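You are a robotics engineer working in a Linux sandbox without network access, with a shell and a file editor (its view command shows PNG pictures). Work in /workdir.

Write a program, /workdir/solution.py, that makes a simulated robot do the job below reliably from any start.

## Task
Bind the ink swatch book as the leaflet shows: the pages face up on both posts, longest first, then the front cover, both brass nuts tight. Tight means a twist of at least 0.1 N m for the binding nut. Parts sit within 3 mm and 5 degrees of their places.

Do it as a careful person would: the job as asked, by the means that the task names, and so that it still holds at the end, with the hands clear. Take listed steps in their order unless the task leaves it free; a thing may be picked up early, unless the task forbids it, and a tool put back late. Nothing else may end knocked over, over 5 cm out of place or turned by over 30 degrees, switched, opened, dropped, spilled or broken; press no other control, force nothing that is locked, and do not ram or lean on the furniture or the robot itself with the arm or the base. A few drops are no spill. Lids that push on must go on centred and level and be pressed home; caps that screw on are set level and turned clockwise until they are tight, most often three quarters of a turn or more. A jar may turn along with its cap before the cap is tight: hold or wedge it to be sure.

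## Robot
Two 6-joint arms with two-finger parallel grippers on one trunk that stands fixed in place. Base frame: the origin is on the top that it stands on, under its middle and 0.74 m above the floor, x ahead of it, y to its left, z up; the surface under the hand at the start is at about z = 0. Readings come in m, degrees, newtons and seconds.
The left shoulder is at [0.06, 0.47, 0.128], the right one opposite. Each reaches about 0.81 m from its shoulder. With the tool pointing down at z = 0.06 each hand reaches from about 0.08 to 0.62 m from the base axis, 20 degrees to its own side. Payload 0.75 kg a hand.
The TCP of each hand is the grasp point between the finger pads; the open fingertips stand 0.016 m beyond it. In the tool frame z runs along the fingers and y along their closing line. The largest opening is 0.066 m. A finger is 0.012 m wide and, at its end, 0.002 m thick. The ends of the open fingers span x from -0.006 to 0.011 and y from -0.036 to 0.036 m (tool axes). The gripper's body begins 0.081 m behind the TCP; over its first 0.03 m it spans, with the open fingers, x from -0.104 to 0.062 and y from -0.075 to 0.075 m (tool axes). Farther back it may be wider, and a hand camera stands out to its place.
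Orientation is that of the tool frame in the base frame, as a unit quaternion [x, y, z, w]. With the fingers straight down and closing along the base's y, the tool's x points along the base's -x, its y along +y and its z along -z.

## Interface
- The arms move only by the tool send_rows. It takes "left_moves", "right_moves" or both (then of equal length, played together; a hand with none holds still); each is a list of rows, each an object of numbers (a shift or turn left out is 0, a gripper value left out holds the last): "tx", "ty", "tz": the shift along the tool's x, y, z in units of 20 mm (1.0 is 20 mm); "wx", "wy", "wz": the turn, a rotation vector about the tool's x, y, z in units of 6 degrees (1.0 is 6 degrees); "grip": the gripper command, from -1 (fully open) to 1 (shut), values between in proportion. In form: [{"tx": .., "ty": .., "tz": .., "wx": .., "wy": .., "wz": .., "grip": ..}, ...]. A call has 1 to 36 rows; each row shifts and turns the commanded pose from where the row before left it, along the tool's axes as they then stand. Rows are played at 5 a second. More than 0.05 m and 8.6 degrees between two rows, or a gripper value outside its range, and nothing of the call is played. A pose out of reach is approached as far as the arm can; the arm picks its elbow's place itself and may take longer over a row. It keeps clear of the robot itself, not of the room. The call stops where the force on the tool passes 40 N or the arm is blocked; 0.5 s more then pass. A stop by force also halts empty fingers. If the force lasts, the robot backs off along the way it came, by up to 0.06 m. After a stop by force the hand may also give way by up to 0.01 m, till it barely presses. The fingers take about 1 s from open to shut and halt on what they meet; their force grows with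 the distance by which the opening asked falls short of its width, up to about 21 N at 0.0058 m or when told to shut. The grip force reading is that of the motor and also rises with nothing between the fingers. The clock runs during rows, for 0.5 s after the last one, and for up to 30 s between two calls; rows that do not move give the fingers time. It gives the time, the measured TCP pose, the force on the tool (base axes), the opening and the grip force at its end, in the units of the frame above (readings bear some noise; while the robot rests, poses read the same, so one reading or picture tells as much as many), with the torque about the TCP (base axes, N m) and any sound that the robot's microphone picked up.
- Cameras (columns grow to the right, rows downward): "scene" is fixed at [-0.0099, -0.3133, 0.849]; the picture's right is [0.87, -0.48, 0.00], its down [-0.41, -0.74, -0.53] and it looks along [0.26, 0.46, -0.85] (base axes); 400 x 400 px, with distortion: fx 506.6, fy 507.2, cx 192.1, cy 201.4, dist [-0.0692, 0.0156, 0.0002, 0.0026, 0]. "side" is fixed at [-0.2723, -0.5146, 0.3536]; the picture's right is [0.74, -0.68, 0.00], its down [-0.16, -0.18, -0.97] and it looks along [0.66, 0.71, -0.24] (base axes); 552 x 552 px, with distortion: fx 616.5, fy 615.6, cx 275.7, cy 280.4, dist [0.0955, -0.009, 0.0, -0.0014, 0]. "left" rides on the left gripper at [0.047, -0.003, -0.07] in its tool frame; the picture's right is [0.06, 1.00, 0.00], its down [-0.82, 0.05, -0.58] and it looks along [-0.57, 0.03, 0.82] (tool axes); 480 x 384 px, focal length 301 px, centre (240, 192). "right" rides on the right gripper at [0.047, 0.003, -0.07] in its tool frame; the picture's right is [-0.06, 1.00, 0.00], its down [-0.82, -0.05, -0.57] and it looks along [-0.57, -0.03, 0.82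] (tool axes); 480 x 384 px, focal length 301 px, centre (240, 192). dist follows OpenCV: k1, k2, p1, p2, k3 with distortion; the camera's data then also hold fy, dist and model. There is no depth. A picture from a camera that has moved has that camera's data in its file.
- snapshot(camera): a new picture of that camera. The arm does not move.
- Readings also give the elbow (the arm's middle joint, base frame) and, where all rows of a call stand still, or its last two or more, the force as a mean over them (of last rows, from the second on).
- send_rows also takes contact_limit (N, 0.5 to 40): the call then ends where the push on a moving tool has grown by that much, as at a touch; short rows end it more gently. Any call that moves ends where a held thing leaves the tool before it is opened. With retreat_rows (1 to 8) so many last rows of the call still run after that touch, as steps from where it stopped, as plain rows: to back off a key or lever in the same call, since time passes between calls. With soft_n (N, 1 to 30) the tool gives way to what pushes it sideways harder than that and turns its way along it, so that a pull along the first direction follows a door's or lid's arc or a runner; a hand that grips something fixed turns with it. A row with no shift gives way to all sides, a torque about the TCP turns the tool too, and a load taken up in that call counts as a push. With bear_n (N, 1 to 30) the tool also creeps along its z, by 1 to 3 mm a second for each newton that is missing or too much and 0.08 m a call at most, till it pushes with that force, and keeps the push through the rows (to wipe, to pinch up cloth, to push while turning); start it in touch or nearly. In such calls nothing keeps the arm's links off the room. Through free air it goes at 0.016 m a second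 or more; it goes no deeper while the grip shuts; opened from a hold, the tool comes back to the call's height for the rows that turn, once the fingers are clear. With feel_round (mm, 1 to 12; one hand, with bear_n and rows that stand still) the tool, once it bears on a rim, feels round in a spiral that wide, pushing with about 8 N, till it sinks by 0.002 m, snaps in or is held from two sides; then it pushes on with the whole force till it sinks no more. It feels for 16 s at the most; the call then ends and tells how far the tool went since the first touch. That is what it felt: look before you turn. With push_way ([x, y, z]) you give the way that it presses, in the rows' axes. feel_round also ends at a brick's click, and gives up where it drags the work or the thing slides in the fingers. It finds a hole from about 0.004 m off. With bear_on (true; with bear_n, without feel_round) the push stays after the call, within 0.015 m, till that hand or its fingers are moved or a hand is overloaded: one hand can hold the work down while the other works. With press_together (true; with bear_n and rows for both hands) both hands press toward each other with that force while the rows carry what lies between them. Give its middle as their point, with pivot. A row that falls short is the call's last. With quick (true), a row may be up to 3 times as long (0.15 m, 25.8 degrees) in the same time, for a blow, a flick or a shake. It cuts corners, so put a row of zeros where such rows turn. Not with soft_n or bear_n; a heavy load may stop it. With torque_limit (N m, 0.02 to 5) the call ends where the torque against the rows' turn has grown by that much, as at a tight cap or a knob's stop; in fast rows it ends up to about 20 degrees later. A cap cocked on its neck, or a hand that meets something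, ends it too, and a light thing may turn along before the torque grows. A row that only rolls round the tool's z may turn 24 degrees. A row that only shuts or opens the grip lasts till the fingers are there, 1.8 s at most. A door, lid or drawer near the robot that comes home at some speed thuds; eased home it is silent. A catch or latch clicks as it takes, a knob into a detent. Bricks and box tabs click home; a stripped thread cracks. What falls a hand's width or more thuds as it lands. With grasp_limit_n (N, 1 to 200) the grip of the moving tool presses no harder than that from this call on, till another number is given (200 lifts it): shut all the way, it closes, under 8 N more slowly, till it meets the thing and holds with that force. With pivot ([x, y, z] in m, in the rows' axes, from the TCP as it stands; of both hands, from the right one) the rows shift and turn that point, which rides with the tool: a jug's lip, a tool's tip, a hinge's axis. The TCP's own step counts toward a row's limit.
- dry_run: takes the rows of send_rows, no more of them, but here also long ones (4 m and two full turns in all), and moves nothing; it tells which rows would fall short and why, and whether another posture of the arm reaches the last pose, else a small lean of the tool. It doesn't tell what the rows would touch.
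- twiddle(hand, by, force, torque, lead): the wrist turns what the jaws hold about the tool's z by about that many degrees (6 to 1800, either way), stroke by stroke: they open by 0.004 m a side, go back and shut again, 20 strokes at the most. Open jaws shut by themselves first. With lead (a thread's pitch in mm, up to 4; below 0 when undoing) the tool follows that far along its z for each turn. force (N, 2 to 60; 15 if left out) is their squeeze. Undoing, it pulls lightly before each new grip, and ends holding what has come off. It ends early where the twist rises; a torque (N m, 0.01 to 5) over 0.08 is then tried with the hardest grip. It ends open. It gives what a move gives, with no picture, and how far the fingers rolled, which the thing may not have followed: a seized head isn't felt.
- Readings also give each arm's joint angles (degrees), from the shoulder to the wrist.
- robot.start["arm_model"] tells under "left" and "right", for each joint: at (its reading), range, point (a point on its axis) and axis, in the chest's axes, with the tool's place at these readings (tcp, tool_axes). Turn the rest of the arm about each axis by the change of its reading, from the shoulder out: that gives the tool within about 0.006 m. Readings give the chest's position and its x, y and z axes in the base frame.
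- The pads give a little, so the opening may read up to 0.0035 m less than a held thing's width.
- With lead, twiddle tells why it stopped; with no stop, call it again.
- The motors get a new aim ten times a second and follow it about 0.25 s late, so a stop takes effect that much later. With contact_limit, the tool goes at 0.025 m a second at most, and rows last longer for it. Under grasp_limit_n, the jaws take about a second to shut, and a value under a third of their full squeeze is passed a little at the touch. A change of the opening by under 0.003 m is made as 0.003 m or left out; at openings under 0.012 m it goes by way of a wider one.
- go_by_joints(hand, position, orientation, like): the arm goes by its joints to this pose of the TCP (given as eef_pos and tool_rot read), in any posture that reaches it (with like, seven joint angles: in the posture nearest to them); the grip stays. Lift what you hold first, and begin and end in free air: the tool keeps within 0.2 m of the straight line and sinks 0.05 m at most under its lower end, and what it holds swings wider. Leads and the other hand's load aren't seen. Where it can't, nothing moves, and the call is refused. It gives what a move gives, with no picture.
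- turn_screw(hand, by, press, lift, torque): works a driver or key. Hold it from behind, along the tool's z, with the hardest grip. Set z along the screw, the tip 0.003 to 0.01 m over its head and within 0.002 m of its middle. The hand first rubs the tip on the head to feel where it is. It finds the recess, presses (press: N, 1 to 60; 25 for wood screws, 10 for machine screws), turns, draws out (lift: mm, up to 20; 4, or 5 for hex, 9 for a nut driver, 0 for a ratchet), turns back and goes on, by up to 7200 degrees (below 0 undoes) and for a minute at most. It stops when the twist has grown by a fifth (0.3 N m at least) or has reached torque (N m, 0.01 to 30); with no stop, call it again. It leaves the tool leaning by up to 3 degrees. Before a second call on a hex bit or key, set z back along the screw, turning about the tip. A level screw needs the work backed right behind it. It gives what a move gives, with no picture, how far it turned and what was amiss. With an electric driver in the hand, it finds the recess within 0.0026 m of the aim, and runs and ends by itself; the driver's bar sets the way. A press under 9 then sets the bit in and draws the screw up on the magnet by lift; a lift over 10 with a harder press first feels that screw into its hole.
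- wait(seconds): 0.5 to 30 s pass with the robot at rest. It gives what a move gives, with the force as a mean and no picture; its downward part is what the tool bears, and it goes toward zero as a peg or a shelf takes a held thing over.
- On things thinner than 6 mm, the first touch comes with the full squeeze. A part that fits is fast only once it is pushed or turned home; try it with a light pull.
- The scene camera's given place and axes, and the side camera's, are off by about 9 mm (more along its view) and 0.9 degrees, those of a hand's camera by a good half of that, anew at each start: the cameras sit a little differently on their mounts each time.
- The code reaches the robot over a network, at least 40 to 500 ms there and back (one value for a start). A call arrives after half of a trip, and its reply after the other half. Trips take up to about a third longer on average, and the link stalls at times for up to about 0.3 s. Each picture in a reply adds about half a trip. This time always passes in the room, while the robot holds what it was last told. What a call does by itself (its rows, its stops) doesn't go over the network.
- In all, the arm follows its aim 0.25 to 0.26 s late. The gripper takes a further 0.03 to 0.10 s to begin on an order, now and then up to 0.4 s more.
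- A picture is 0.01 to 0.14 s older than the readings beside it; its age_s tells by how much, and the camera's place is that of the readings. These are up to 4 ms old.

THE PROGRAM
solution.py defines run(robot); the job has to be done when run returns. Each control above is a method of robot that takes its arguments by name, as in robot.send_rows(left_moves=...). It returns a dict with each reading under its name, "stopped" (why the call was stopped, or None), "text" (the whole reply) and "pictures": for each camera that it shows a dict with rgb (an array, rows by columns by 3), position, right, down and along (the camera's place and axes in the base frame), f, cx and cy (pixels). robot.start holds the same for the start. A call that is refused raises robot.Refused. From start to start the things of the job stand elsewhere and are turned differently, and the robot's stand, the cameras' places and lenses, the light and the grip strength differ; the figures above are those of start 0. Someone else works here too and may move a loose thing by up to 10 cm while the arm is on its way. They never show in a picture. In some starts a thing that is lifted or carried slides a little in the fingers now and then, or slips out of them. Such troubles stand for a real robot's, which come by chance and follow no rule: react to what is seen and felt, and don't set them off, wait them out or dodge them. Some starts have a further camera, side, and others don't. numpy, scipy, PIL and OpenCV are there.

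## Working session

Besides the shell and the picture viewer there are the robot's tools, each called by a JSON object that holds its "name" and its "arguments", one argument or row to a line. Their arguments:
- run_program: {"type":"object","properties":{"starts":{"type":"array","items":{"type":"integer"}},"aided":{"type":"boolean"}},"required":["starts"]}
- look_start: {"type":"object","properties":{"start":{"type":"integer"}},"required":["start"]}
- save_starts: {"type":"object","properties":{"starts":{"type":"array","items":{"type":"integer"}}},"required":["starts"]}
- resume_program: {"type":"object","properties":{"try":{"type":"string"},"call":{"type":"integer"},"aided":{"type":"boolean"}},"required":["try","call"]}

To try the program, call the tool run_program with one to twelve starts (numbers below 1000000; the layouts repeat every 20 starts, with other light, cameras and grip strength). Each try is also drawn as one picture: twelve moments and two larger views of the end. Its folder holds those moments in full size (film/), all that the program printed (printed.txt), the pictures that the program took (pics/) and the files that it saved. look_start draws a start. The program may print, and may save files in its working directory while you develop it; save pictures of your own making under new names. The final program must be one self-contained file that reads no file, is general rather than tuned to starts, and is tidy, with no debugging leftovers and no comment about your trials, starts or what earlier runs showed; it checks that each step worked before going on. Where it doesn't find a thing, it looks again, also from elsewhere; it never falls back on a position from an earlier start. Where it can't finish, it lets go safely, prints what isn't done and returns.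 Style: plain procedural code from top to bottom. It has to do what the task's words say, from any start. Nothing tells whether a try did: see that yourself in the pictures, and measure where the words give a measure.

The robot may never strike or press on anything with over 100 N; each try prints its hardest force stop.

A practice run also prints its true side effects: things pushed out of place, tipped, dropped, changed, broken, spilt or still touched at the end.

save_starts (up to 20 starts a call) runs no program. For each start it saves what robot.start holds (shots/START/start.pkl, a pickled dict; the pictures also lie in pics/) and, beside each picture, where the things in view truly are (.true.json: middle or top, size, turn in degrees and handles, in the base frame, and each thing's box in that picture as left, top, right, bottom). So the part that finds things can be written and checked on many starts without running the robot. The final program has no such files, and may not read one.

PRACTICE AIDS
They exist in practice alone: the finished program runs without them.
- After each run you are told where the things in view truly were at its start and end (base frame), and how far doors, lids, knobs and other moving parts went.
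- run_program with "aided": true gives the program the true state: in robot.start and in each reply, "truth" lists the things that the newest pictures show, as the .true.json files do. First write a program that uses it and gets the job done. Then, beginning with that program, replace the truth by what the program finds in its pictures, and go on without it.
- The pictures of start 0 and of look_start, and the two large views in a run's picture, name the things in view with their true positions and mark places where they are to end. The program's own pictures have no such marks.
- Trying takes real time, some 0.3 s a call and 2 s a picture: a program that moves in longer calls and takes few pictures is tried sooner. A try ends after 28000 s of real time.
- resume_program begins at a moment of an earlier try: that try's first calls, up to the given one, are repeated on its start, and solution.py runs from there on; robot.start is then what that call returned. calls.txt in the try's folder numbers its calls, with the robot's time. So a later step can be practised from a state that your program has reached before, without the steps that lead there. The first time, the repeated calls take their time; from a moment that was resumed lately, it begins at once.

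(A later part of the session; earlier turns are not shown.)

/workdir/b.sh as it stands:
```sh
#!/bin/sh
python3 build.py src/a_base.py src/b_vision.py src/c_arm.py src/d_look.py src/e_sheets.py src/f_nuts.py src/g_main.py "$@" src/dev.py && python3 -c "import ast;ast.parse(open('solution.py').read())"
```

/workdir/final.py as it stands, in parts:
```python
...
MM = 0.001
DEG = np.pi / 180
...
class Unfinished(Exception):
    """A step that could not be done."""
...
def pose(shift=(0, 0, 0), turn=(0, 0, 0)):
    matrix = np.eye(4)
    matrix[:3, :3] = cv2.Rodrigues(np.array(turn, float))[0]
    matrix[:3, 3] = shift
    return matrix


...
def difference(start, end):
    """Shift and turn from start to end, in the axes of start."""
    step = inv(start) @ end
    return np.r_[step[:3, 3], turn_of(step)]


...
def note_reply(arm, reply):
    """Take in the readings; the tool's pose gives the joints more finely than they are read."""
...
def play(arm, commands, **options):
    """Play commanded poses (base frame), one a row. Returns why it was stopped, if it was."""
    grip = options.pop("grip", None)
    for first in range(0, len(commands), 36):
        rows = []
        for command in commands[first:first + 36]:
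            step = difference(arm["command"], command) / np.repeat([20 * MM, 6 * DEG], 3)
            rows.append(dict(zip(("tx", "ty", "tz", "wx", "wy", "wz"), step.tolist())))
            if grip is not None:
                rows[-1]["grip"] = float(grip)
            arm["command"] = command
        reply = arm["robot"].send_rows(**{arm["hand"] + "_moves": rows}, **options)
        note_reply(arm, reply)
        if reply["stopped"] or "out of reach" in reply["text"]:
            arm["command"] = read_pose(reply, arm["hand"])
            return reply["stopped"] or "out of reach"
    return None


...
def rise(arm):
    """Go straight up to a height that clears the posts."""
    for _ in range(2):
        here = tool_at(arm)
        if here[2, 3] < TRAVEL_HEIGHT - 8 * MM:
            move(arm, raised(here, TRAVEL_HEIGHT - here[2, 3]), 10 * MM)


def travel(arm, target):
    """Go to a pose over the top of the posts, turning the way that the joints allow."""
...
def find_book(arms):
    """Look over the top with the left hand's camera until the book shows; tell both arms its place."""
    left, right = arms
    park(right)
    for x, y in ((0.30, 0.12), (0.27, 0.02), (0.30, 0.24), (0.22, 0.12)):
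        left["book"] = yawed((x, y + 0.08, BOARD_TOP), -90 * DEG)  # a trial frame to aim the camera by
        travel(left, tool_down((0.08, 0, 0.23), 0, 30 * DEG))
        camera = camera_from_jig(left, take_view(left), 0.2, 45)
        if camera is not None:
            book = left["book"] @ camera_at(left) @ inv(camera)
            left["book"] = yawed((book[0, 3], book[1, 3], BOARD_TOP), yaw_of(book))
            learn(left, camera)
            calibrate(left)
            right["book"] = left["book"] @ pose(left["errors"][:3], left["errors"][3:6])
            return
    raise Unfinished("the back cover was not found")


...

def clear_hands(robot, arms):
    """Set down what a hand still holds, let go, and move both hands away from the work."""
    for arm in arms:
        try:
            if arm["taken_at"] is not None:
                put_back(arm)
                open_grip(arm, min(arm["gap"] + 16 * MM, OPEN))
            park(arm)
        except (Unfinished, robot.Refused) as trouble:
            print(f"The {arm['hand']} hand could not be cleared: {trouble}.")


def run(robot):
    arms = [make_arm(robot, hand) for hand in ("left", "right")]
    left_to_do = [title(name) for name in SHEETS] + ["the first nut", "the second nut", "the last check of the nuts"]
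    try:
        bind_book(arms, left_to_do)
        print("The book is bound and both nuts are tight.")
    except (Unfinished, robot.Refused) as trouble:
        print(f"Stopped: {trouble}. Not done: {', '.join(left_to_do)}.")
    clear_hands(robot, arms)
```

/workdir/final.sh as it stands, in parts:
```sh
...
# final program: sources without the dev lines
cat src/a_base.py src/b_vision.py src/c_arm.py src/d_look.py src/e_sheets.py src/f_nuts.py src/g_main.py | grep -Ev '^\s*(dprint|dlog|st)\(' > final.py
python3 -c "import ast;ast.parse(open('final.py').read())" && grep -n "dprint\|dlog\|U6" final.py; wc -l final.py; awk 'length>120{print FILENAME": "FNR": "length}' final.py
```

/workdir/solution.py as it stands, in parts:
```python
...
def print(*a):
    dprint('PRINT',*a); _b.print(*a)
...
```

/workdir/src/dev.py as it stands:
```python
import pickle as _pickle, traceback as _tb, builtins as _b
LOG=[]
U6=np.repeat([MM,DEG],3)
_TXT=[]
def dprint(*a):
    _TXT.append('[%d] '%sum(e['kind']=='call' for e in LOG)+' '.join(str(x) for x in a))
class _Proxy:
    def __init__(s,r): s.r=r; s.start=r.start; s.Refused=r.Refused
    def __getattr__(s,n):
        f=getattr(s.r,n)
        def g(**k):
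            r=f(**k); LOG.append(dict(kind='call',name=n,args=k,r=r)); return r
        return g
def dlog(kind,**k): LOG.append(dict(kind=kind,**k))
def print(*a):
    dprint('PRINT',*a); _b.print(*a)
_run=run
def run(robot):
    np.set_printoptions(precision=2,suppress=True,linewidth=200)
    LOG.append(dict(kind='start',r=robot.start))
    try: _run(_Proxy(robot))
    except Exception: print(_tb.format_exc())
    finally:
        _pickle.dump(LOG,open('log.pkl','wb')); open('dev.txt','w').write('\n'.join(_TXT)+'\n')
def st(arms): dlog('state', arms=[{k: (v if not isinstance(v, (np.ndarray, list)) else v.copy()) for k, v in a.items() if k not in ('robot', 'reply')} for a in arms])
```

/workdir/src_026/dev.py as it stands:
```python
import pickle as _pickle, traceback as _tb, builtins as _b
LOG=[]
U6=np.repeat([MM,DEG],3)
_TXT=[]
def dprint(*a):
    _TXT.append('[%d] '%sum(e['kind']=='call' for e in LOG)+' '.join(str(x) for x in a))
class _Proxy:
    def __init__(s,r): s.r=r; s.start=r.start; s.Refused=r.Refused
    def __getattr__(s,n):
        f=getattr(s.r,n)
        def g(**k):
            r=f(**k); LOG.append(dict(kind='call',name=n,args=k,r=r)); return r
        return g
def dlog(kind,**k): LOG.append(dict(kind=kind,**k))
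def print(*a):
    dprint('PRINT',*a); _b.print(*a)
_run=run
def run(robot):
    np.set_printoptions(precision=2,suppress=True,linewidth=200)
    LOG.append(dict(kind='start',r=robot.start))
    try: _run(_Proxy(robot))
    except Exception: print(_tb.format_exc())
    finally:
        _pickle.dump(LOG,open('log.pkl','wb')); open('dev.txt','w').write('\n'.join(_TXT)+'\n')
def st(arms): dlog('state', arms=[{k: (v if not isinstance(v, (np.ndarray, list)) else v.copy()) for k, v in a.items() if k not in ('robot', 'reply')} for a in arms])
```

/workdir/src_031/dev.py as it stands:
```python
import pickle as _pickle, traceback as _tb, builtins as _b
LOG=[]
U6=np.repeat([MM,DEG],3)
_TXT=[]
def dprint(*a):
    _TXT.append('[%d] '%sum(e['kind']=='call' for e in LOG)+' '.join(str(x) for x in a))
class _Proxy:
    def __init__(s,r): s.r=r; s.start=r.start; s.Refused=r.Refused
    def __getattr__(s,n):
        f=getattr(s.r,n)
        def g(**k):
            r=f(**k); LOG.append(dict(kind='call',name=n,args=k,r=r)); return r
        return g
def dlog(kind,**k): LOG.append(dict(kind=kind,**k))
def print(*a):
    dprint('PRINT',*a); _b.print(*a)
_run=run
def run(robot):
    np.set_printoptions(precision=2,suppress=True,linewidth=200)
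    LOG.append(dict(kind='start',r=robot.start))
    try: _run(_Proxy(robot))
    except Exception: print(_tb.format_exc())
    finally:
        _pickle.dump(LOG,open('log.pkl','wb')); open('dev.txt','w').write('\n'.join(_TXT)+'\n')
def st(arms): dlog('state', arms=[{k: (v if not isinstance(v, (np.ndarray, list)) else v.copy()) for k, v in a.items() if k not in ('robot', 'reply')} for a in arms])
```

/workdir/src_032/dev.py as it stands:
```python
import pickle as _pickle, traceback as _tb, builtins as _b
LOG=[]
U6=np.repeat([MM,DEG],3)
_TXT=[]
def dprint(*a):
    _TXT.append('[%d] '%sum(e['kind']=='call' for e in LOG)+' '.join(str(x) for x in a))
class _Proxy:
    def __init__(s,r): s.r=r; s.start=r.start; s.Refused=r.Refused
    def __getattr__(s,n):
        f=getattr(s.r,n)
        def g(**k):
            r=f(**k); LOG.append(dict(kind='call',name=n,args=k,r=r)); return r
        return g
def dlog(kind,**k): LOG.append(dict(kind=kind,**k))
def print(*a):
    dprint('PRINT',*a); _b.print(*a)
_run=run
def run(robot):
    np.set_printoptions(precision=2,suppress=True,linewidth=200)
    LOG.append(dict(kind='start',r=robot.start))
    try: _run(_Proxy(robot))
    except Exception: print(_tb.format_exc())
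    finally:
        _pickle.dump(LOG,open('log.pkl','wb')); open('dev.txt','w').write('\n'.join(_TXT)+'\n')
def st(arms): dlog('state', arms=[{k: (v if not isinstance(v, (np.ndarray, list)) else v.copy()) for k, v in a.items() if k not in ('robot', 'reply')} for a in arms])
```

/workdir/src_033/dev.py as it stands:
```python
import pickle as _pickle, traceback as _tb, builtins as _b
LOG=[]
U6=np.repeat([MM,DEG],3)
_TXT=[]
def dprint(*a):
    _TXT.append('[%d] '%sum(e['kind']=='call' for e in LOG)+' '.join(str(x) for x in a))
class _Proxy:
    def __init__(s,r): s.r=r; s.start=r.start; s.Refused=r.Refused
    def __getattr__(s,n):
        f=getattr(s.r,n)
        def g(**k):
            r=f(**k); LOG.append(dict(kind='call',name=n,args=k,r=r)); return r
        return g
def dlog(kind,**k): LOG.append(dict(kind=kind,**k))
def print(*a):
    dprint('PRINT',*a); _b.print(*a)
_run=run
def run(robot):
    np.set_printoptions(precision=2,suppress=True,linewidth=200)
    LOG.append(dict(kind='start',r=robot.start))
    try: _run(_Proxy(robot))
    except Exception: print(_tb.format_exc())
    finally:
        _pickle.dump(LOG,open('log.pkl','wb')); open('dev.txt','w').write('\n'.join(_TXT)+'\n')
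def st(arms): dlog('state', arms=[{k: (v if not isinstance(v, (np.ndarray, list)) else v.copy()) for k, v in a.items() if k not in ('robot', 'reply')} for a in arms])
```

```bash
cd /workdir && python3 - <<'E'
def sub(f,a,b):
    s=open(f).read(); assert s.count(a)==1,(f,a,s.count(a)); open(f,'w').write(s.replace(a,b))
sub('src/c_arm.py','''        rows = []
        for command in commands[first:first + 36]:
            step = difference(arm["command"], command) / np.repeat([20 * MM, 6 * DEG], 3)
            rows.append(dict(zip(("tx", "ty", "tz", "wx", "wy", "wz"), step.tolist())))
            if grip is not None:
                rows[-1]["grip"] = float(grip)
            arm["command"] = command
        reply = arm["robot"].send_rows(**{arm["hand"] + "_moves": rows}, **options)
        note_reply(arm, reply)
''','''        path = [arm["command"], *commands[first:first + 36]]
        rows = []
        for start, end in zip(path, path[1:]):
            step = difference(start, end) / np.repeat([20 * MM, 6 * DEG], 3)
            rows.append(dict(zip(("tx", "ty", "tz", "wx", "wy", "wz"), step.tolist())))
            if grip is not None:
                rows[-1]["grip"] = float(grip)
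        reply = arm["robot"].send_rows(**{arm["hand"] + "_moves": rows}, **options)
        arm["command"] = path[-1]
        note_reply(arm, reply)
''')
sub('src/d_look.py','# a trial frame to aim the camera by','# a rough frame to aim the camera by')
sub('src/g_main.py','''def clear_hands(robot, arms):''','''def clear_hands(arms, troubles):''')
sub('src/g_main.py','''        except (Unfinished, robot.Refused) as trouble:
            print(f"The {arm''','''        except troubles as trouble:
            print(f"The {arm''')
sub('src/g_main.py','''def run(robot):
''','''def run(robot):
    """Bind the book as far as it can be done, say how far that was, and leave the hands clear."""
    troubles = (Unfinished, robot.Refused, ValueError, cv2.error)
''')
sub('src/g_main.py','''    except (Unfinished, robot.Refused) as trouble:
        print(f"Stopped''','''    except troubles as trouble:
        print(f"Stopped''')
sub('src/g_main.py','    clear_hands(robot, arms)','    clear_hands(arms, troubles)')
E
./final.sh && python3 lint.py && python3 -c "
import numpy as np; print(issubclass(np.linalg.LinAlgError,ValueError))" && cp final.py solution.py && python3 -c "import solution" && tail -42 solution.py && grep -n "open(\|pickle\|import " solution.py
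```

```text
1426 final.py
unused top: ['run'] dups: []
keys once: ['_eef_pos', '_tool_rot', 'position', 'down', 'along', 'arm_model', 'axis', 'at', 'point', 'tcp', 'tool_axes', '_finger_gap', 'tx', 'ty', 'tz', 'wx', 'wy', 'wz', '_moves', 'text', '_ft_force', 'cx', 'cy', 'torque']
[(1416, 'def run(robot):')]
True


# ---------------------------------------------------------------- the job

def bind_book(arms, left_to_do):
    """Do the steps in order, striking each off the list once it is seen or felt to be done."""
    seen = {}
    find_book(arms)
    for name in SHEETS:
        bind_sheet(arms, name, seen)
        left_to_do.pop(0)
    for post in POSTS:
        fasten_nut(arms, post)
        left_to_do.pop(0)
    for post in POSTS:
        check_nut(arms, post)
    left_to_do.pop(0)


def clear_hands(arms, troubles):
    """Set down what a hand still holds, let go, and move both hands away from the work."""
    for arm in arms:
        try:
            if arm["taken_at"] is not None:
                put_back(arm)
                open_grip(arm, min(arm["gap"] + 16 * MM, OPEN))
            park(arm)
        except troubles as trouble:
            print(f"The {arm['hand']} hand could not be cleared: {trouble}.")


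def run(robot):
    """Bind the book as far as it can be done, say how far that was, and leave the hands clear."""
    troubles = (Unfinished, robot.Refused, ValueError, cv2.error)
    arms = [make_arm(robot, hand) for hand in ("left", "right")]
    left_to_do = [title(name) for name in SHEETS] + ["the first nut", "the second nut", "the last check of the nuts"]
    try:
        bind_book(arms, left_to_do)
        print("The book is bound and both nuts are tight.")
    except troubles as trouble:
        print(f"Stopped: {trouble}. Not done: {', '.join(left_to_do)}.")
    clear_hands(arms, troubles)
7:import cv2
8:import numpy as np
9:from numpy.linalg import inv, norm
10:from scipy.ndimage import gaussian_filter1d
11:from scipy.optimize import least_squares
12:from scipy.spatial.transform import Rotation
```

```bash
cd /workdir && cat > exp_giveup.py <<'E'

def thread_sheet(arm, name, held):
    rise(arm)
    travel(arm, pose((0, 0, 55 * MM)) @ inv(held))
    raise Unfinished("staged failure")
E
./b.sh exp_giveup.py
```

```text
(no output)
```

{"name": "run_program", "arguments": {
  "starts": [2]
}}

```text
start 2: the program ran to its end; ended at 124 s after 57 calls; force stops 0; side effects: none; picture: runs/034_start2/film.png
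truly, at the start (base frame, m): purple swatch page middle [0.318, -0.135, 0.017], turned -88.0 degrees; blue swatch page middle [0.22, 0.295, 0.017], turned -93.0 degrees; green swatch page middle [0.416, -0.135, 0.017], turned -89.0 degrees; yellow swatch page middle [0.416, 0.295, 0.017], turned -87.0 degrees; pink swatch page middle [0.22, -0.135, 0.017], turned -92.0 degrees; red swatch page middle [0.318, 0.295, 0.017], turned -91.0 degrees; front cover middle [0.418, 0.08, 0.017], turned -90.0 degrees; binding nut middle [0.343, 0.125, 0.012], turned 90.0 degrees; binding nut middle [0.343, 0.035, 0.012], turned 90.0 degrees; grey project board middle [0.318, 0.08, 0.008], turned -90.0 degrees; back cover middle [0.258, 0.08, 0.023], turned -90.0 degrees; swatch book leaflet middle [0.586, 0.08, 0.133], turned -90.0 degrees
truly, at the end (base frame, m): purple swatch page middle [0.319, -0.134, 0.017], turned -88.0 degrees; blue swatch page middle [0.22, 0.295, 0.017], turned -93.0 degrees; green swatch page middle [0.416, -0.135, 0.017], turned -89.0 degrees; yellow swatch page middle [0.416, 0.295, 0.017], turned -87.0 degrees; pink swatch page middle [0.22, -0.135, 0.017], turned -92.0 degrees; red swatch page middle [0.318, 0.295, 0.017], turned -91.0 degrees; front cover middle [0.418, 0.08, 0.017], turned -90.0 degrees; binding nut middle [0.343, 0.125, 0.012], turned 90.0 degrees; binding nut middle [0.343, 0.035, 0.012], turned 90.0 degrees; grey project board middle [0.318, 0.08, 0.008], turned -90.0 degrees; back cover middle [0.258, 0.08, 0.023], turned -90.0 degrees; swatch book leaflet middle [0.586, 0.08, 0.133], turned -90.0 degrees
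Stopped: staged failure. Not done: the purple page, the blue page, the green page, the yellow page, the pink page, the red page, the front cover, the first nut, the second nut, the last check of the nuts.
```

```bash
cd /workdir && cp final.py solution.py && cmp final.py solution.py && echo restored
```

```text
restored
```

{"name": "run_program", "arguments": {
  "starts": [136,137,138,139,140,141,142,143,144,145,146,147]
}}

```text
start 136: the program ran to its end; ended at 698 s after 553 calls; force stops 0; side effects: none; picture: runs/035_start136/film.png
truly, at the start (base frame, m): purple swatch page middle [0.318, -0.085, 0.017], turned -88.0 degrees; blue swatch page middle [0.22, 0.345, 0.017], turned -93.0 degrees; green swatch page middle [0.416, -0.085, 0.017], turned -89.0 degrees; yellow swatch page middle [0.416, 0.345, 0.017], turned -87.0 degrees; pink swatch page middle [0.22, -0.085, 0.017], turned -92.0 degrees; red swatch page middle [0.318, 0.345, 0.017], turned -91.0 degrees; front cover middle [0.418, 0.13, 0.017], turned -90.0 degrees; binding nut middle [0.343, 0.175, 0.012], turned 90.0 degrees; binding nut middle [0.343, 0.085, 0.012], turned 90.0 degrees; back cover middle [0.258, 0.13, 0.023], turned -90.0 degrees; grey project board middle [0.318, 0.13, 0.008], turned -90.0 degrees; swatch book leaflet middle [0.586, 0.13, 0.133], turned -90.0 degrees
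truly, at the end (base frame, m): purple swatch page middle [0.258, 0.133, 0.011], turned -90.0 degrees; blue swatch page middle [0.257, 0.137, 0.014], turned -90.0 degrees; green swatch page middle [0.258, 0.141, 0.017], turned -89.0 degrees; yellow swatch page middle [0.258, 0.145, 0.02], turned -89.0 degrees; pink swatch page middle [0.258, 0.15, 0.023], turned -89.0 degrees; red swatch page middle [0.258, 0.153, 0.026], turned -89.0 degrees; front cover middle [0.258, 0.158, 0.029], turned -89.0 degrees; binding nut middle [0.273, 0.119, 0.037], turned 60.0 degrees; binding nut middle [0.273, 0.199, 0.037], turned 68.0 degrees; back cover middle [0.258, 0.129, 0.023], turned -90.0 degrees; grey project board middle [0.318, 0.13, 0.008], turned -90.0 degrees; swatch book leaflet middle [0.586, 0.13, 0.133], turned -90.0 degrees
The book is bound and both nuts are tight.

start 137: the program ran to its end; ended at 649 s after 542 calls; force stops 0; side effects: none; picture: runs/035_start137/film.png
truly, at the start (base frame, m): purple swatch page middle [0.318, -0.085, 0.017], turned -88.0 degrees; blue swatch page middle [0.22, 0.345, 0.017], turned -93.0 degrees; green swatch page middle [0.416, -0.085, 0.017], turned -89.0 degrees; yellow swatch page middle [0.416, 0.345, 0.017], turned -87.0 degrees; pink swatch page middle [0.22, -0.085, 0.017], turned -92.0 degrees; red swatch page middle [0.318, 0.345, 0.017], turned -91.0 degrees; front cover middle [0.418, 0.13, 0.017], turned -90.0 degrees; binding nut middle [0.343, 0.175, 0.012], turned 90.0 degrees; binding nut middle [0.343, 0.085, 0.012], turned 90.0 degrees; grey project board middle [0.318, 0.13, 0.008], turned -90.0 degrees; back cover middle [0.258, 0.13, 0.023], turned -90.0 degrees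; swatch book leaflet middle [0.586, 0.13, 0.133], turned -90.0 degrees
truly, at the end (base frame, m): purple swatch page middle [0.258, 0.135, 0.011], turned -90.0 degrees; blue swatch page middle [0.258, 0.139, 0.014], turned -89.0 degrees; green swatch page middle [0.258, 0.143, 0.017], turned -89.0 degrees; yellow swatch page middle [0.258, 0.147, 0.02], turned -89.0 degrees; pink swatch page middle [0.258, 0.152, 0.023], turned -89.0 degrees; red swatch page middle [0.257, 0.155, 0.026], turned -89.0 degrees; front cover middle [0.257, 0.16, 0.029], turned -89.0 degrees; binding nut middle [0.272, 0.2, 0.037], turned 67.0 degrees; binding nut middle [0.273, 0.12, 0.037], turned 70.0 degrees; back cover middle [0.258, 0.131, 0.023], turned -90.0 degrees; grey project board middle [0.318, 0.131, 0.008], turned -90.0 degrees; swatch book leaflet middle [0.586, 0.13, 0.133], turned -90.0 degrees
The book is bound and both nuts are tight.

start 138: the program ran to its end; ended at 657 s after 516 calls; force stops 0; side effects: none; picture: runs/035_start138/film.png
truly, at the start (base frame, m): purple swatch page middle [0.318, -0.085, 0.017], turned -88.0 degrees; blue swatch page middle [0.22, 0.345, 0.017], turned -93.0 degrees; green swatch page middle [0.416, -0.085, 0.017], turned -89.0 degrees; yellow swatch page middle [0.416, 0.345, 0.017], turned -87.0 degrees; pink swatch page middle [0.22, -0.085, 0.017], turned -92.0 degrees; red swatch page middle [0.318, 0.345, 0.017], turned -91.0 degrees; front cover middle [0.418, 0.13, 0.017], turned -90.0 degrees; binding nut middle [0.343, 0.175, 0.012], turned 90.0 degrees; binding nut middle [0.343, 0.085, 0.012], turned 90.0 degrees; grey project board middle [0.318, 0.13, 0.008], turned -90.0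 degrees; back cover middle [0.258, 0.13, 0.023], turned -90.0 degrees; swatch book leaflet middle [0.586, 0.13, 0.133], turned -90.0 degrees
truly, at the end (base frame, m): purple swatch page middle [0.26, 0.132, 0.011], turned -90.0 degrees; blue swatch page middle [0.259, 0.136, 0.014], turned -90.0 degrees; green swatch page middle [0.259, 0.139, 0.017], turned -90.0 degrees; yellow swatch page middle [0.26, 0.143, 0.02], turned -89.0 degrees; pink swatch page middle [0.26, 0.147, 0.023], turned -89.0 degrees; red swatch page middle [0.259, 0.151, 0.026], turned -89.0 degrees; front cover middle [0.259, 0.157, 0.029], turned -89.0 degrees; binding nut middle [0.274, 0.197, 0.037], turned 54.0 degrees; binding nut middle [0.275, 0.117, 0.037], turned 70.0 degrees; back cover middle [0.26, 0.128, 0.023], turned -90.0 degrees; grey project board middle [0.32, 0.127, 0.008], turned -90.0 degrees; swatch book leaflet middle [0.586, 0.13, 0.133], turned -90.0 degrees
The book is bound and both nuts are tight.

start 139: the program ran to its end; ended at 723 s after 570 calls; force stops 0; side effects: none; picture: runs/035_start139/film.png
truly, at the start (base frame, m): purple swatch page middle [0.318, -0.085, 0.017], turned -88.0 degrees; blue swatch page middle [0.22, 0.345, 0.017], turned -93.0 degrees; green swatch page middle [0.416, -0.085, 0.017], turned -89.0 degrees; yellow swatch page middle [0.416, 0.345, 0.017], turned -87.0 degrees; pink swatch page middle [0.22, -0.085, 0.017], turned -92.0 degrees; red swatch page middle [0.318, 0.345, 0.017], turned -91.0 degrees; front cover middle [0.418, 0.13, 0.017], turned -90.0 degrees; binding nut middle [0.343, 0.175, 0.012], turned 90.0 degrees; binding nut middle [0.343, 0.085, 0.012], turned 90.0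 degrees; grey project board middle [0.318, 0.13, 0.008], turned -90.0 degrees; back cover middle [0.258, 0.13, 0.023], turned -90.0 degrees; swatch book leaflet middle [0.586, 0.13, 0.133], turned -90.0 degrees
truly, at the end (base frame, m): purple swatch page middle [0.258, 0.134, 0.011], turned -90.0 degrees; blue swatch page middle [0.258, 0.138, 0.014], turned -90.0 degrees; green swatch page middle [0.258, 0.142, 0.017], turned -90.0 degrees; yellow swatch page middle [0.258, 0.146, 0.02], turned -90.0 degrees; pink swatch page middle [0.258, 0.15, 0.023], turned -90.0 degrees; red swatch page middle [0.257, 0.155, 0.026], turned -90.0 degrees; front cover middle [0.258, 0.159, 0.029], turned -90.0 degrees; binding nut middle [0.273, 0.199, 0.037], turned 70.0 degrees; binding nut middle [0.273, 0.119, 0.037], turned 66.0 degrees; back cover middle [0.258, 0.13, 0.023], turned -90.0 degrees; grey project board middle [0.318, 0.13, 0.008], turned -90.0 degrees; swatch book leaflet middle [0.586, 0.13, 0.133], turned -90.0 degrees
The book is bound and both nuts are tight.

start 140: the program ran to its end; ended at 628 s after 543 calls; force stops 0; side effects: none; picture: runs/035_start140/film.png
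truly, at the start (base frame, m): purple swatch page middle [0.318, -0.085, 0.017], turned -88.0 degrees; blue swatch page middle [0.22, 0.345, 0.017], turned -93.0 degrees; green swatch page middle [0.416, -0.085, 0.017], turned -89.0 degrees; yellow swatch page middle [0.416, 0.345, 0.017], turned -87.0 degrees; pink swatch page middle [0.22, -0.085, 0.017], turned -92.0 degrees; red swatch page middle [0.318, 0.345, 0.017], turned -91.0 degrees; front cover middle [0.418, 0.13, 0.017], turned -90.0 degrees; binding nut middle [0.343, 0.175, 0.012], turned 90.0 degrees; binding nut middle [0.343, 0.085, 0.012], turned 90.0 degrees; back cover middle [0.258, 0.13, 0.023], turned -90.0 degrees; grey project board middle [0.318, 0.13, 0.008], turned -90.0 degrees; swatch book leaflet middle [0.584, 0.146, 0.133], turned -90.0 degrees
truly, at the end (base frame, m): purple swatch page middle [0.258, 0.134, 0.011], turned -90.0 degrees; blue swatch page middle [0.258, 0.139, 0.014], turned -90.0 degrees; green swatch page middle [0.258, 0.142, 0.017], turned -89.0 degrees; yellow swatch page middle [0.258, 0.146, 0.02], turned -89.0 degrees; pink swatch page middle [0.258, 0.15, 0.023], turned -89.0 degrees; red swatch page middle [0.258, 0.154, 0.026], turned -89.0 degrees; front cover middle [0.258, 0.159, 0.029], turned -89.0 degrees; binding nut middle [0.273, 0.199, 0.037], turned 75.0 degrees; binding nut middle [0.273, 0.119, 0.037], turned 76.0 degrees; grey project board middle [0.318, 0.13, 0.008], turned -90.0 degrees; back cover middle [0.258, 0.13, 0.023], turned -90.0 degrees; swatch book leaflet middle [0.584, 0.146, 0.133], turned -90.0 degrees
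The book is bound and both nuts are tight.

start 141: the program ran to its end; ended at 793 s after 523 calls; force stops 0; side effects: none; picture: runs/035_start141/film.png
truly, at the start (base frame, m): purple swatch page middle [0.318, -0.085, 0.017], turned -88.0 degrees; blue swatch page middle [0.22, 0.345, 0.017], turned -93.0 degrees; green swatch page middle [0.416, -0.085, 0.017], turned -89.0 degrees; yellow swatch page middle [0.416, 0.345, 0.017], turned -87.0 degrees; pink swatch page middle [0.22, -0.085, 0.017], turned -92.0 degrees; red swatch page middle [0.318, 0.345, 0.017], turned -91.0 degrees; front cover middle [0.418, 0.13, 0.017], turned -90.0 degrees; binding nut middle [0.343, 0.175, 0.012], turned 90.0 degrees; binding nut middle [0.342, 0.077, 0.012], turned -166.0 degrees; grey project board middle [0.318, 0.13, 0.008], turned -90.0 degrees; back cover middle [0.258, 0.13, 0.023], turned -90.0 degrees; swatch book leaflet middle [0.582, 0.151, 0.133], turned -90.0 degrees
truly, at the end (base frame, m): purple swatch page middle [0.258, 0.134, 0.011], turned -90.0 degrees; blue swatch page middle [0.259, 0.138, 0.014], turned -90.0 degrees; green swatch page middle [0.258, 0.142, 0.017], turned -90.0 degrees; yellow swatch page middle [0.258, 0.145, 0.02], turned -90.0 degrees; pink swatch page middle [0.258, 0.149, 0.023], turned -90.0 degrees; red swatch page middle [0.257, 0.153, 0.026], turned -90.0 degrees; front cover middle [0.258, 0.159, 0.029], turned -90.0 degrees; binding nut middle [0.273, 0.119, 0.037], turned 68.0 degrees; binding nut middle [0.273, 0.199, 0.037], turned 173.0 degrees; back cover middle [0.258, 0.13, 0.023], turned -90.0 degrees; grey project board middle [0.318, 0.13, 0.008], turned -90.0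 degrees; swatch book leaflet middle [0.582, 0.151, 0.133], turned -90.0 degrees
The book is bound and both nuts are tight.

start 142: the program ran to its end; ended at 916 s after 556 calls; force stops 0; side effects: none; picture: runs/035_start142/film.png
truly, at the start (base frame, m): purple swatch page middle [0.318, -0.135, 0.017], turned -88.0 degrees; blue swatch page middle [0.22, 0.295, 0.017], turned -93.0 degrees; green swatch page middle [0.416, -0.135, 0.017], turned -89.0 degrees; yellow swatch page middle [0.416, 0.295, 0.017], turned -87.0 degrees; pink swatch page middle [0.22, -0.135, 0.017], turned -92.0 degrees; red swatch page middle [0.318, 0.295, 0.017], turned -91.0 degrees; front cover middle [0.418, 0.08, 0.017], turned -90.0 degrees; binding nut middle [0.343, 0.125, 0.012], turned 90.0 degrees; binding nut middle [0.343, 0.035, 0.012], turned 90.0 degrees; grey project board middle [0.318, 0.08, 0.008], turned -90.0 degrees; back cover middle [0.258, 0.08, 0.023], turned -90.0 degrees; swatch book leaflet middle [0.586, 0.08, 0.133], turned -90.0 degrees
truly, at the end (base frame, m): purple swatch page middle [0.259, 0.082, 0.011], turned -90.0 degrees; blue swatch page middle [0.26, 0.086, 0.014], turned -90.0 degrees; green swatch page middle [0.259, 0.091, 0.017], turned -90.0 degrees; yellow swatch page middle [0.26, 0.094, 0.02], turned -90.0 degrees; pink swatch page middle [0.26, 0.099, 0.023], turned -90.0 degrees; red swatch page middle [0.259, 0.102, 0.026], turned -90.0 degrees; front cover middle [0.259, 0.108, 0.029], turned -90.0 degrees; binding nut middle [0.274, 0.148, 0.037], turned 74.0 degrees; binding nut middle [0.274, 0.068, 0.037], turned 57.0 degrees; grey project board middle [0.319, 0.079, 0.008],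 turned -90.0 degrees; back cover middle [0.259, 0.079, 0.023], turned -90.0 degrees; swatch book leaflet middle [0.586, 0.08, 0.133], turned -90.0 degrees
The book is bound and both nuts are tight.

start 143: the program ran to its end; ended at 636 s after 530 calls; force stops 0; side effects: none; picture: runs/035_start143/film.png
truly, at the start (base frame, m): purple swatch page middle [0.368, -0.035, 0.017], turned -88.0 degrees; blue swatch page middle [0.27, 0.395, 0.017], turned -93.0 degrees; green swatch page middle [0.466, -0.035, 0.017], turned -89.0 degrees; yellow swatch page middle [0.466, 0.395, 0.017], turned -87.0 degrees; pink swatch page middle [0.27, -0.035, 0.017], turned -92.0 degrees; red swatch page middle [0.368, 0.395, 0.017], turned -91.0 degrees; front cover middle [0.468, 0.18, 0.017], turned -90.0 degrees; binding nut middle [0.393, 0.225, 0.012], turned 90.0 degrees; binding nut middle [0.392, 0.145, 0.012], turned 75.0 degrees; back cover middle [0.308, 0.18, 0.023], turned -90.0 degrees; grey project board middle [0.368, 0.18, 0.008], turned -90.0 degrees; swatch book leaflet middle [0.636, 0.18, 0.133], turned -90.0 degrees
truly, at the end (base frame, m): purple swatch page middle [0.308, 0.184, 0.011], turned -90.0 degrees; blue swatch page middle [0.307, 0.188, 0.014], turned -90.0 degrees; green swatch page middle [0.308, 0.192, 0.017], turned -90.0 degrees; yellow swatch page middle [0.308, 0.196, 0.02], turned -90.0 degrees; pink swatch page middle [0.308, 0.2, 0.023], turned -90.0 degrees; red swatch page middle [0.308, 0.204, 0.026], turned -90.0 degrees; front cover middle [0.308, 0.209, 0.029], turned -90.0 degrees; binding nut middle [0.322, 0.249, 0.037], turned 65.0 degrees; binding nut middle [0.323, 0.169, 0.037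], turned 53.0 degrees; back cover middle [0.308, 0.18, 0.023], turned -90.0 degrees; grey project board middle [0.368, 0.18, 0.008], turned -90.0 degrees
The book is bound and both nuts are tight.

start 144: the program ran to its end; ended at 735 s after 563 calls; force stops 0; side effects: none; picture: runs/035_start144/film.png
truly, at the start (base frame, m): purple swatch page middle [0.368, -0.135, 0.017], turned -88.0 degrees; blue swatch page middle [0.27, 0.295, 0.017], turned -93.0 degrees; green swatch page middle [0.466, -0.135, 0.017], turned -89.0 degrees; yellow swatch page middle [0.466, 0.295, 0.017], turned -87.0 degrees; pink swatch page middle [0.27, -0.135, 0.017], turned -92.0 degrees; red swatch page middle [0.368, 0.295, 0.017], turned -91.0 degrees; front cover middle [0.468, 0.08, 0.017], turned -90.0 degrees; binding nut middle [0.38, 0.131, 0.012], turned 63.0 degrees; binding nut middle [0.393, 0.035, 0.012], turned 90.0 degrees; back cover middle [0.308, 0.08, 0.023], turned -90.0 degrees; grey project board middle [0.368, 0.08, 0.008], turned -90.0 degrees; swatch book leaflet middle [0.633, 0.079, 0.133], turned -90.0 degrees
truly, at the end (base frame, m): purple swatch page middle [0.308, 0.083, 0.011], turned -90.0 degrees; blue swatch page middle [0.309, 0.087, 0.014], turned -90.0 degrees; green swatch page middle [0.308, 0.091, 0.017], turned -90.0 degrees; yellow swatch page middle [0.309, 0.095, 0.02], turned -90.0 degrees; pink swatch page middle [0.308, 0.1, 0.023], turned -90.0 degrees; red swatch page middle [0.308, 0.103, 0.026], turned -90.0 degrees; front cover middle [0.309, 0.108, 0.029], turned -90.0 degrees; binding nut middle [0.323, 0.148, 0.037], turned 44.0 degrees; binding nut middle [0.323, 0.068, 0.037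], turned 73.0 degrees; back cover middle [0.308, 0.079, 0.023], turned -90.0 degrees; grey project board middle [0.368, 0.08, 0.008], turned -90.0 degrees
The book is bound and both nuts are tight.

start 145: the program ran to its end; ended at 755 s after 574 calls; force stops 0; side effects: none; picture: runs/035_start145/film.png
truly, at the start (base frame, m): purple swatch page middle [0.318, -0.185, 0.017], turned -88.0 degrees; blue swatch page middle [0.22, 0.245, 0.017], turned -93.0 degrees; green swatch page middle [0.416, -0.185, 0.017], turned -89.0 degrees; yellow swatch page middle [0.416, 0.245, 0.017], turned -87.0 degrees; pink swatch page middle [0.22, -0.185, 0.017], turned -92.0 degrees; red swatch page middle [0.318, 0.245, 0.017], turned -91.0 degrees; front cover middle [0.418, 0.03, 0.017], turned -90.0 degrees; binding nut middle [0.343, 0.075, 0.012], turned 90.0 degrees; binding nut middle [0.356, 0.01, 0.012], turned 154.0 degrees; grey project board middle [0.318, 0.03, 0.008], turned -90.0 degrees; back cover middle [0.258, 0.03, 0.023], turned -90.0 degrees; swatch book leaflet middle [0.586, 0.03, 0.133], turned -90.0 degrees
truly, at the end (base frame, m): purple swatch page middle [0.257, 0.035, 0.011], turned -90.0 degrees; blue swatch page middle [0.257, 0.039, 0.014], turned -89.0 degrees; green swatch page middle [0.257, 0.043, 0.017], turned -90.0 degrees; yellow swatch page middle [0.257, 0.049, 0.02], turned -89.0 degrees; pink swatch page middle [0.257, 0.052, 0.023], turned -90.0 degrees; red swatch page middle [0.257, 0.055, 0.026], turned -90.0 degrees; front cover middle [0.257, 0.06, 0.029], turned -90.0 degrees; binding nut middle [0.271, 0.101, 0.037], turned 62.0 degrees; binding nut middle [0.272, 0.021,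 0.037], turned 133.0 degrees; back cover middle [0.257, 0.032, 0.023], turned -90.0 degrees; grey project board middle [0.317, 0.032, 0.008], turned -90.0 degrees
The book is bound and both nuts are tight.

start 146: the program ran to its end; ended at 823 s after 533 calls; force stops 0; side effects: none; picture: runs/035_start146/film.png
truly, at the start (base frame, m): purple swatch page middle [0.318, -0.085, 0.017], turned -88.0 degrees; blue swatch page middle [0.22, 0.345, 0.017], turned -93.0 degrees; green swatch page middle [0.416, -0.085, 0.017], turned -89.0 degrees; yellow swatch page middle [0.416, 0.345, 0.017], turned -87.0 degrees; pink swatch page middle [0.22, -0.085, 0.017], turned -92.0 degrees; red swatch page middle [0.318, 0.345, 0.017], turned -91.0 degrees; front cover middle [0.418, 0.13, 0.017], turned -90.0 degrees; binding nut middle [0.343, 0.175, 0.012], turned 90.0 degrees; binding nut middle [0.363, 0.088, 0.012], turned -50.0 degrees; grey project board middle [0.318, 0.13, 0.008], turned -90.0 degrees; back cover middle [0.258, 0.13, 0.023], turned -90.0 degrees; swatch book leaflet middle [0.586, 0.13, 0.133], turned -90.0 degrees
truly, at the end (base frame, m): purple swatch page middle [0.258, 0.135, 0.011], turned -90.0 degrees; blue swatch page middle [0.258, 0.139, 0.014], turned -90.0 degrees; green swatch page middle [0.258, 0.144, 0.017], turned -90.0 degrees; yellow swatch page middle [0.258, 0.148, 0.02], turned -90.0 degrees; pink swatch page middle [0.258, 0.152, 0.023], turned -90.0 degrees; red swatch page middle [0.257, 0.156, 0.026], turned -90.0 degrees; front cover middle [0.258, 0.161, 0.029], turned -90.0 degrees; binding nut middle [0.273, 0.2, 0.037], turned 61.0 degrees; binding nut middle [0.273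, 0.12, 0.037], turned -71.0 degrees; grey project board middle [0.318, 0.131, 0.008], turned -90.0 degrees; back cover middle [0.258, 0.131, 0.023], turned -90.0 degrees; swatch book leaflet middle [0.586, 0.13, 0.133], turned -90.0 degrees
The book is bound and both nuts are tight.

start 147: the program ran to its end; ended at 951 s after 572 calls; force stops 0; side effects: none; picture: runs/035_start147/film.png
truly, at the start (base frame, m): purple swatch page middle [0.368, -0.135, 0.017], turned -88.0 degrees; blue swatch page middle [0.27, 0.295, 0.017], turned -93.0 degrees; green swatch page middle [0.466, -0.135, 0.017], turned -89.0 degrees; yellow swatch page middle [0.466, 0.295, 0.017], turned -87.0 degrees; pink swatch page middle [0.27, -0.135, 0.017], turned -92.0 degrees; red swatch page middle [0.368, 0.295, 0.017], turned -91.0 degrees; front cover middle [0.468, 0.08, 0.017], turned -90.0 degrees; binding nut middle [0.393, 0.125, 0.012], turned 90.0 degrees; binding nut middle [0.385, 0.057, 0.012], turned -142.0 degrees; back cover middle [0.308, 0.08, 0.023], turned -90.0 degrees; grey project board middle [0.368, 0.08, 0.008], turned -90.0 degrees; swatch book leaflet middle [0.636, 0.08, 0.133], turned -90.0 degrees
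truly, at the end (base frame, m): purple swatch page middle [0.308, 0.082, 0.011], turned -90.0 degrees; blue swatch page middle [0.309, 0.086, 0.014], turned -90.0 degrees; green swatch page middle [0.308, 0.091, 0.017], turned -89.0 degrees; yellow swatch page middle [0.308, 0.094, 0.02], turned -90.0 degrees; pink swatch page middle [0.308, 0.099, 0.023], turned -90.0 degrees; red swatch page middle [0.308, 0.102, 0.026], turned -90.0 degrees; front cover middle [0.308, 0.107, 0.029], turned -89.0 degrees; binding nut middle [0.324, 0.068, 0.037], turned 77.0 degrees; binding nut middle [0.323, 0.148, 0.037], turned -164.0 degrees; back cover middle [0.308, 0.078, 0.023], turned -90.0 degrees; grey project board middle [0.368, 0.078, 0.008], turned -90.0 degrees
The book is bound and both nuts are tight.
```

```bash
cd /workdir && cmp final.py solution.py && echo same; ls runs/035_start136 | head; ls runs/035_start136/pics | wc -l; ls runs/035_start136/pics | head -4; sed -n '1,3p;395,410p' runs/035_start136/calls.txt | cut -c1-260; cat runs/035_start136/printed.txt
```

```text
same
calls.txt
film
film.png
pics
printed.txt
solution.py
388
000_left.json
000_left.png
000_right.json
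000_right.png
1 5.0 s send_rows
2 8.0 s send_rows
3 11.2 s send_rows
395 467.8 s send_rows
396 467.9 s snapshot
397 469.2 s send_rows
398 475.4 s send_rows
399 476.3 s send_rows
400 479.7 s send_rows
401 479.8 s snapshot
402 481.1 s send_rows
403 487.3 s send_rows
404 488.2 s send_rows
405 491.7 s send_rows
406 491.8 s snapshot
407 492.9 s send_rows
408 495.1 s send_rows
409 496.1 s send_rows
410 497.0 s send_rows
The book is bound and both nuts are tight.
```

View /workdir/runs/035_start147/film.png

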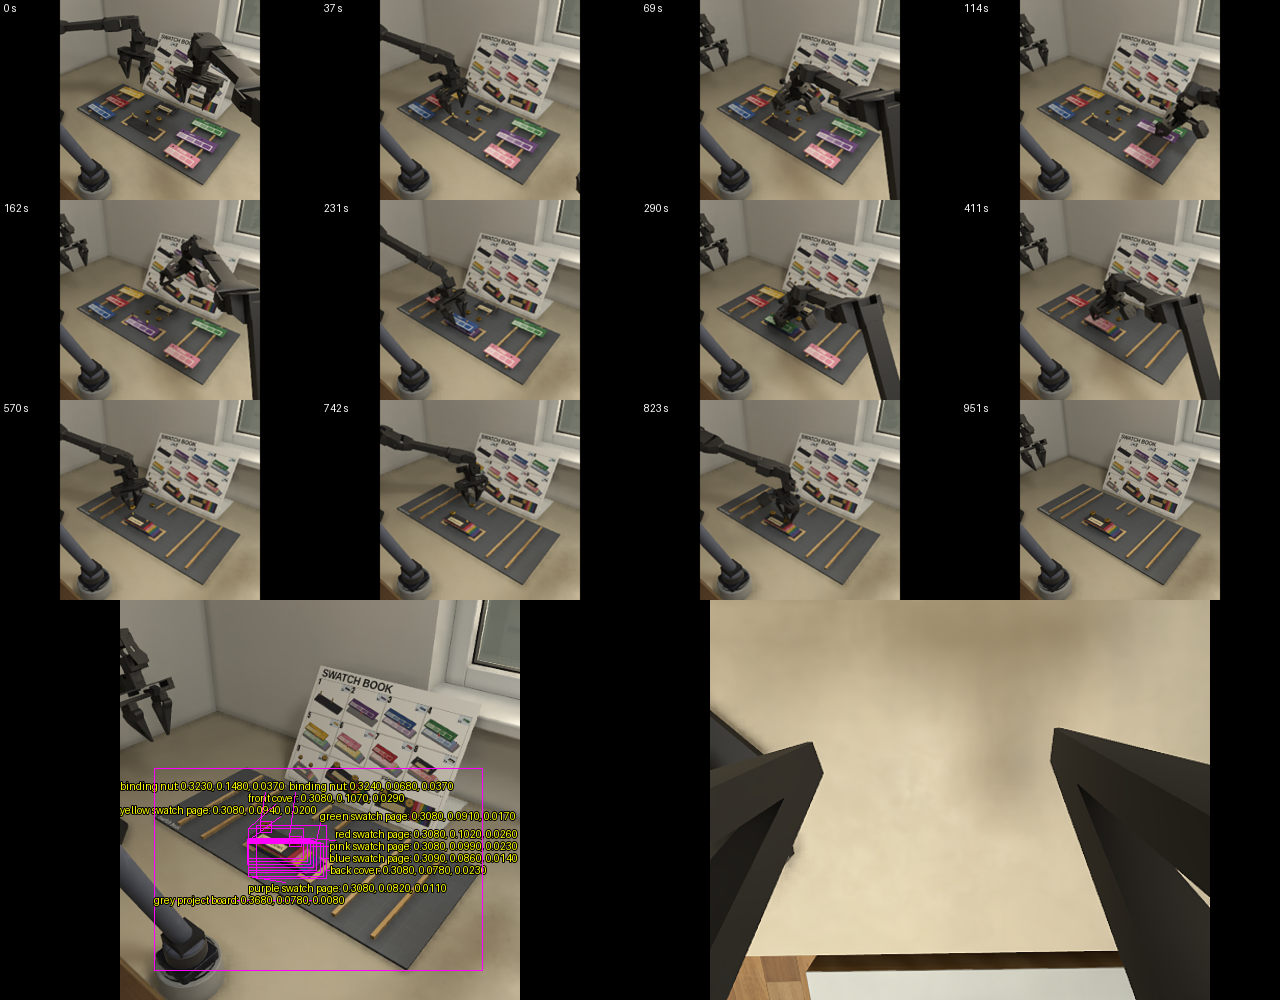

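```bash
cd /workdir && cmp solution.py final.py && echo same && wc -l solution.py && ls runs | grep '^035' && cat dv.py | head -40 && ls runs/035_start147 && ls runs/035_start147/pics | wc -l
```

```text
same
1426 solution.py
035_start136
035_start137
035_start138
035_start139
035_start140
035_start141
035_start142
035_start143
035_start144
035_start145
035_start146
035_start147
import pickle, numpy as np, cv2
from PIL import Image
def sheet(ims, cols, path, scale=1.0, labels=None):
    ims=[cv2.resize(i,None,fx=scale,fy=scale,interpolation=cv2.INTER_CUBIC if scale>1 else cv2.INTER_AREA) if scale!=1 else i.copy() for i in ims]
    h=max(i.shape[0] for i in ims); w=max(i.shape[1] for i in ims)
    rows=(len(ims)+cols-1)//cols
    W=np.zeros((rows*h,cols*w,3),np.uint8)
    for k,i in enumerate(ims):
        if i.ndim==2: i=np.dstack([i]*3)
        i=np.ascontiguousarray(i)
        if labels: cv2.putText(i,str(labels[k]),(4,16),0,0.5,(0,255,255),1)
        W[(k//cols)*h:(k//cols)*h+i.shape[0],(k%cols)*w:(k%cols)*w+i.shape[1]]=i
    Image.fromarray(W).save(path)
def plot(series, size=(600,280), title=''):
    im=np.full((size[1],size[0],3),255,np.uint8); cols=[(220,0,0),(0,0,220),(0,150,0),(200,120,0),(150,0,150),(0,150,150)]
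    series=[np.c_[np.arange(len(s)),s] if np.ndim(s)==1 else np.array(s) for s in series]
    a=np.concatenate(series); lo=a.min(0); hi=a.max(0)+1e-9
    for s,c in zip(series,cols*5):
        p=(s-lo)/(hi-lo)*[size[0]-60,-(size[1]-30)]+[50,size[1]-15]; p=p.astype(np.int32)
        cv2.polylines(im,[p],False,c,1,cv2.LINE_AA)
        for q in p: cv2.circle(im,tuple(int(v) for v in q),2,c,-1)
    cv2.putText(im,'%.2f'%hi[1],(0,18),0,.4,(0,0,0)); cv2.putText(im,'%.2f'%lo[1],(0,size[1]-12),0,.4,(0,0,0)); cv2.putText(im,title,(size[0]//2,12),0,.45,(0,0,0))
    return im
calls.txt
film
film.png
pics
printed.txt
solution.py
416
```

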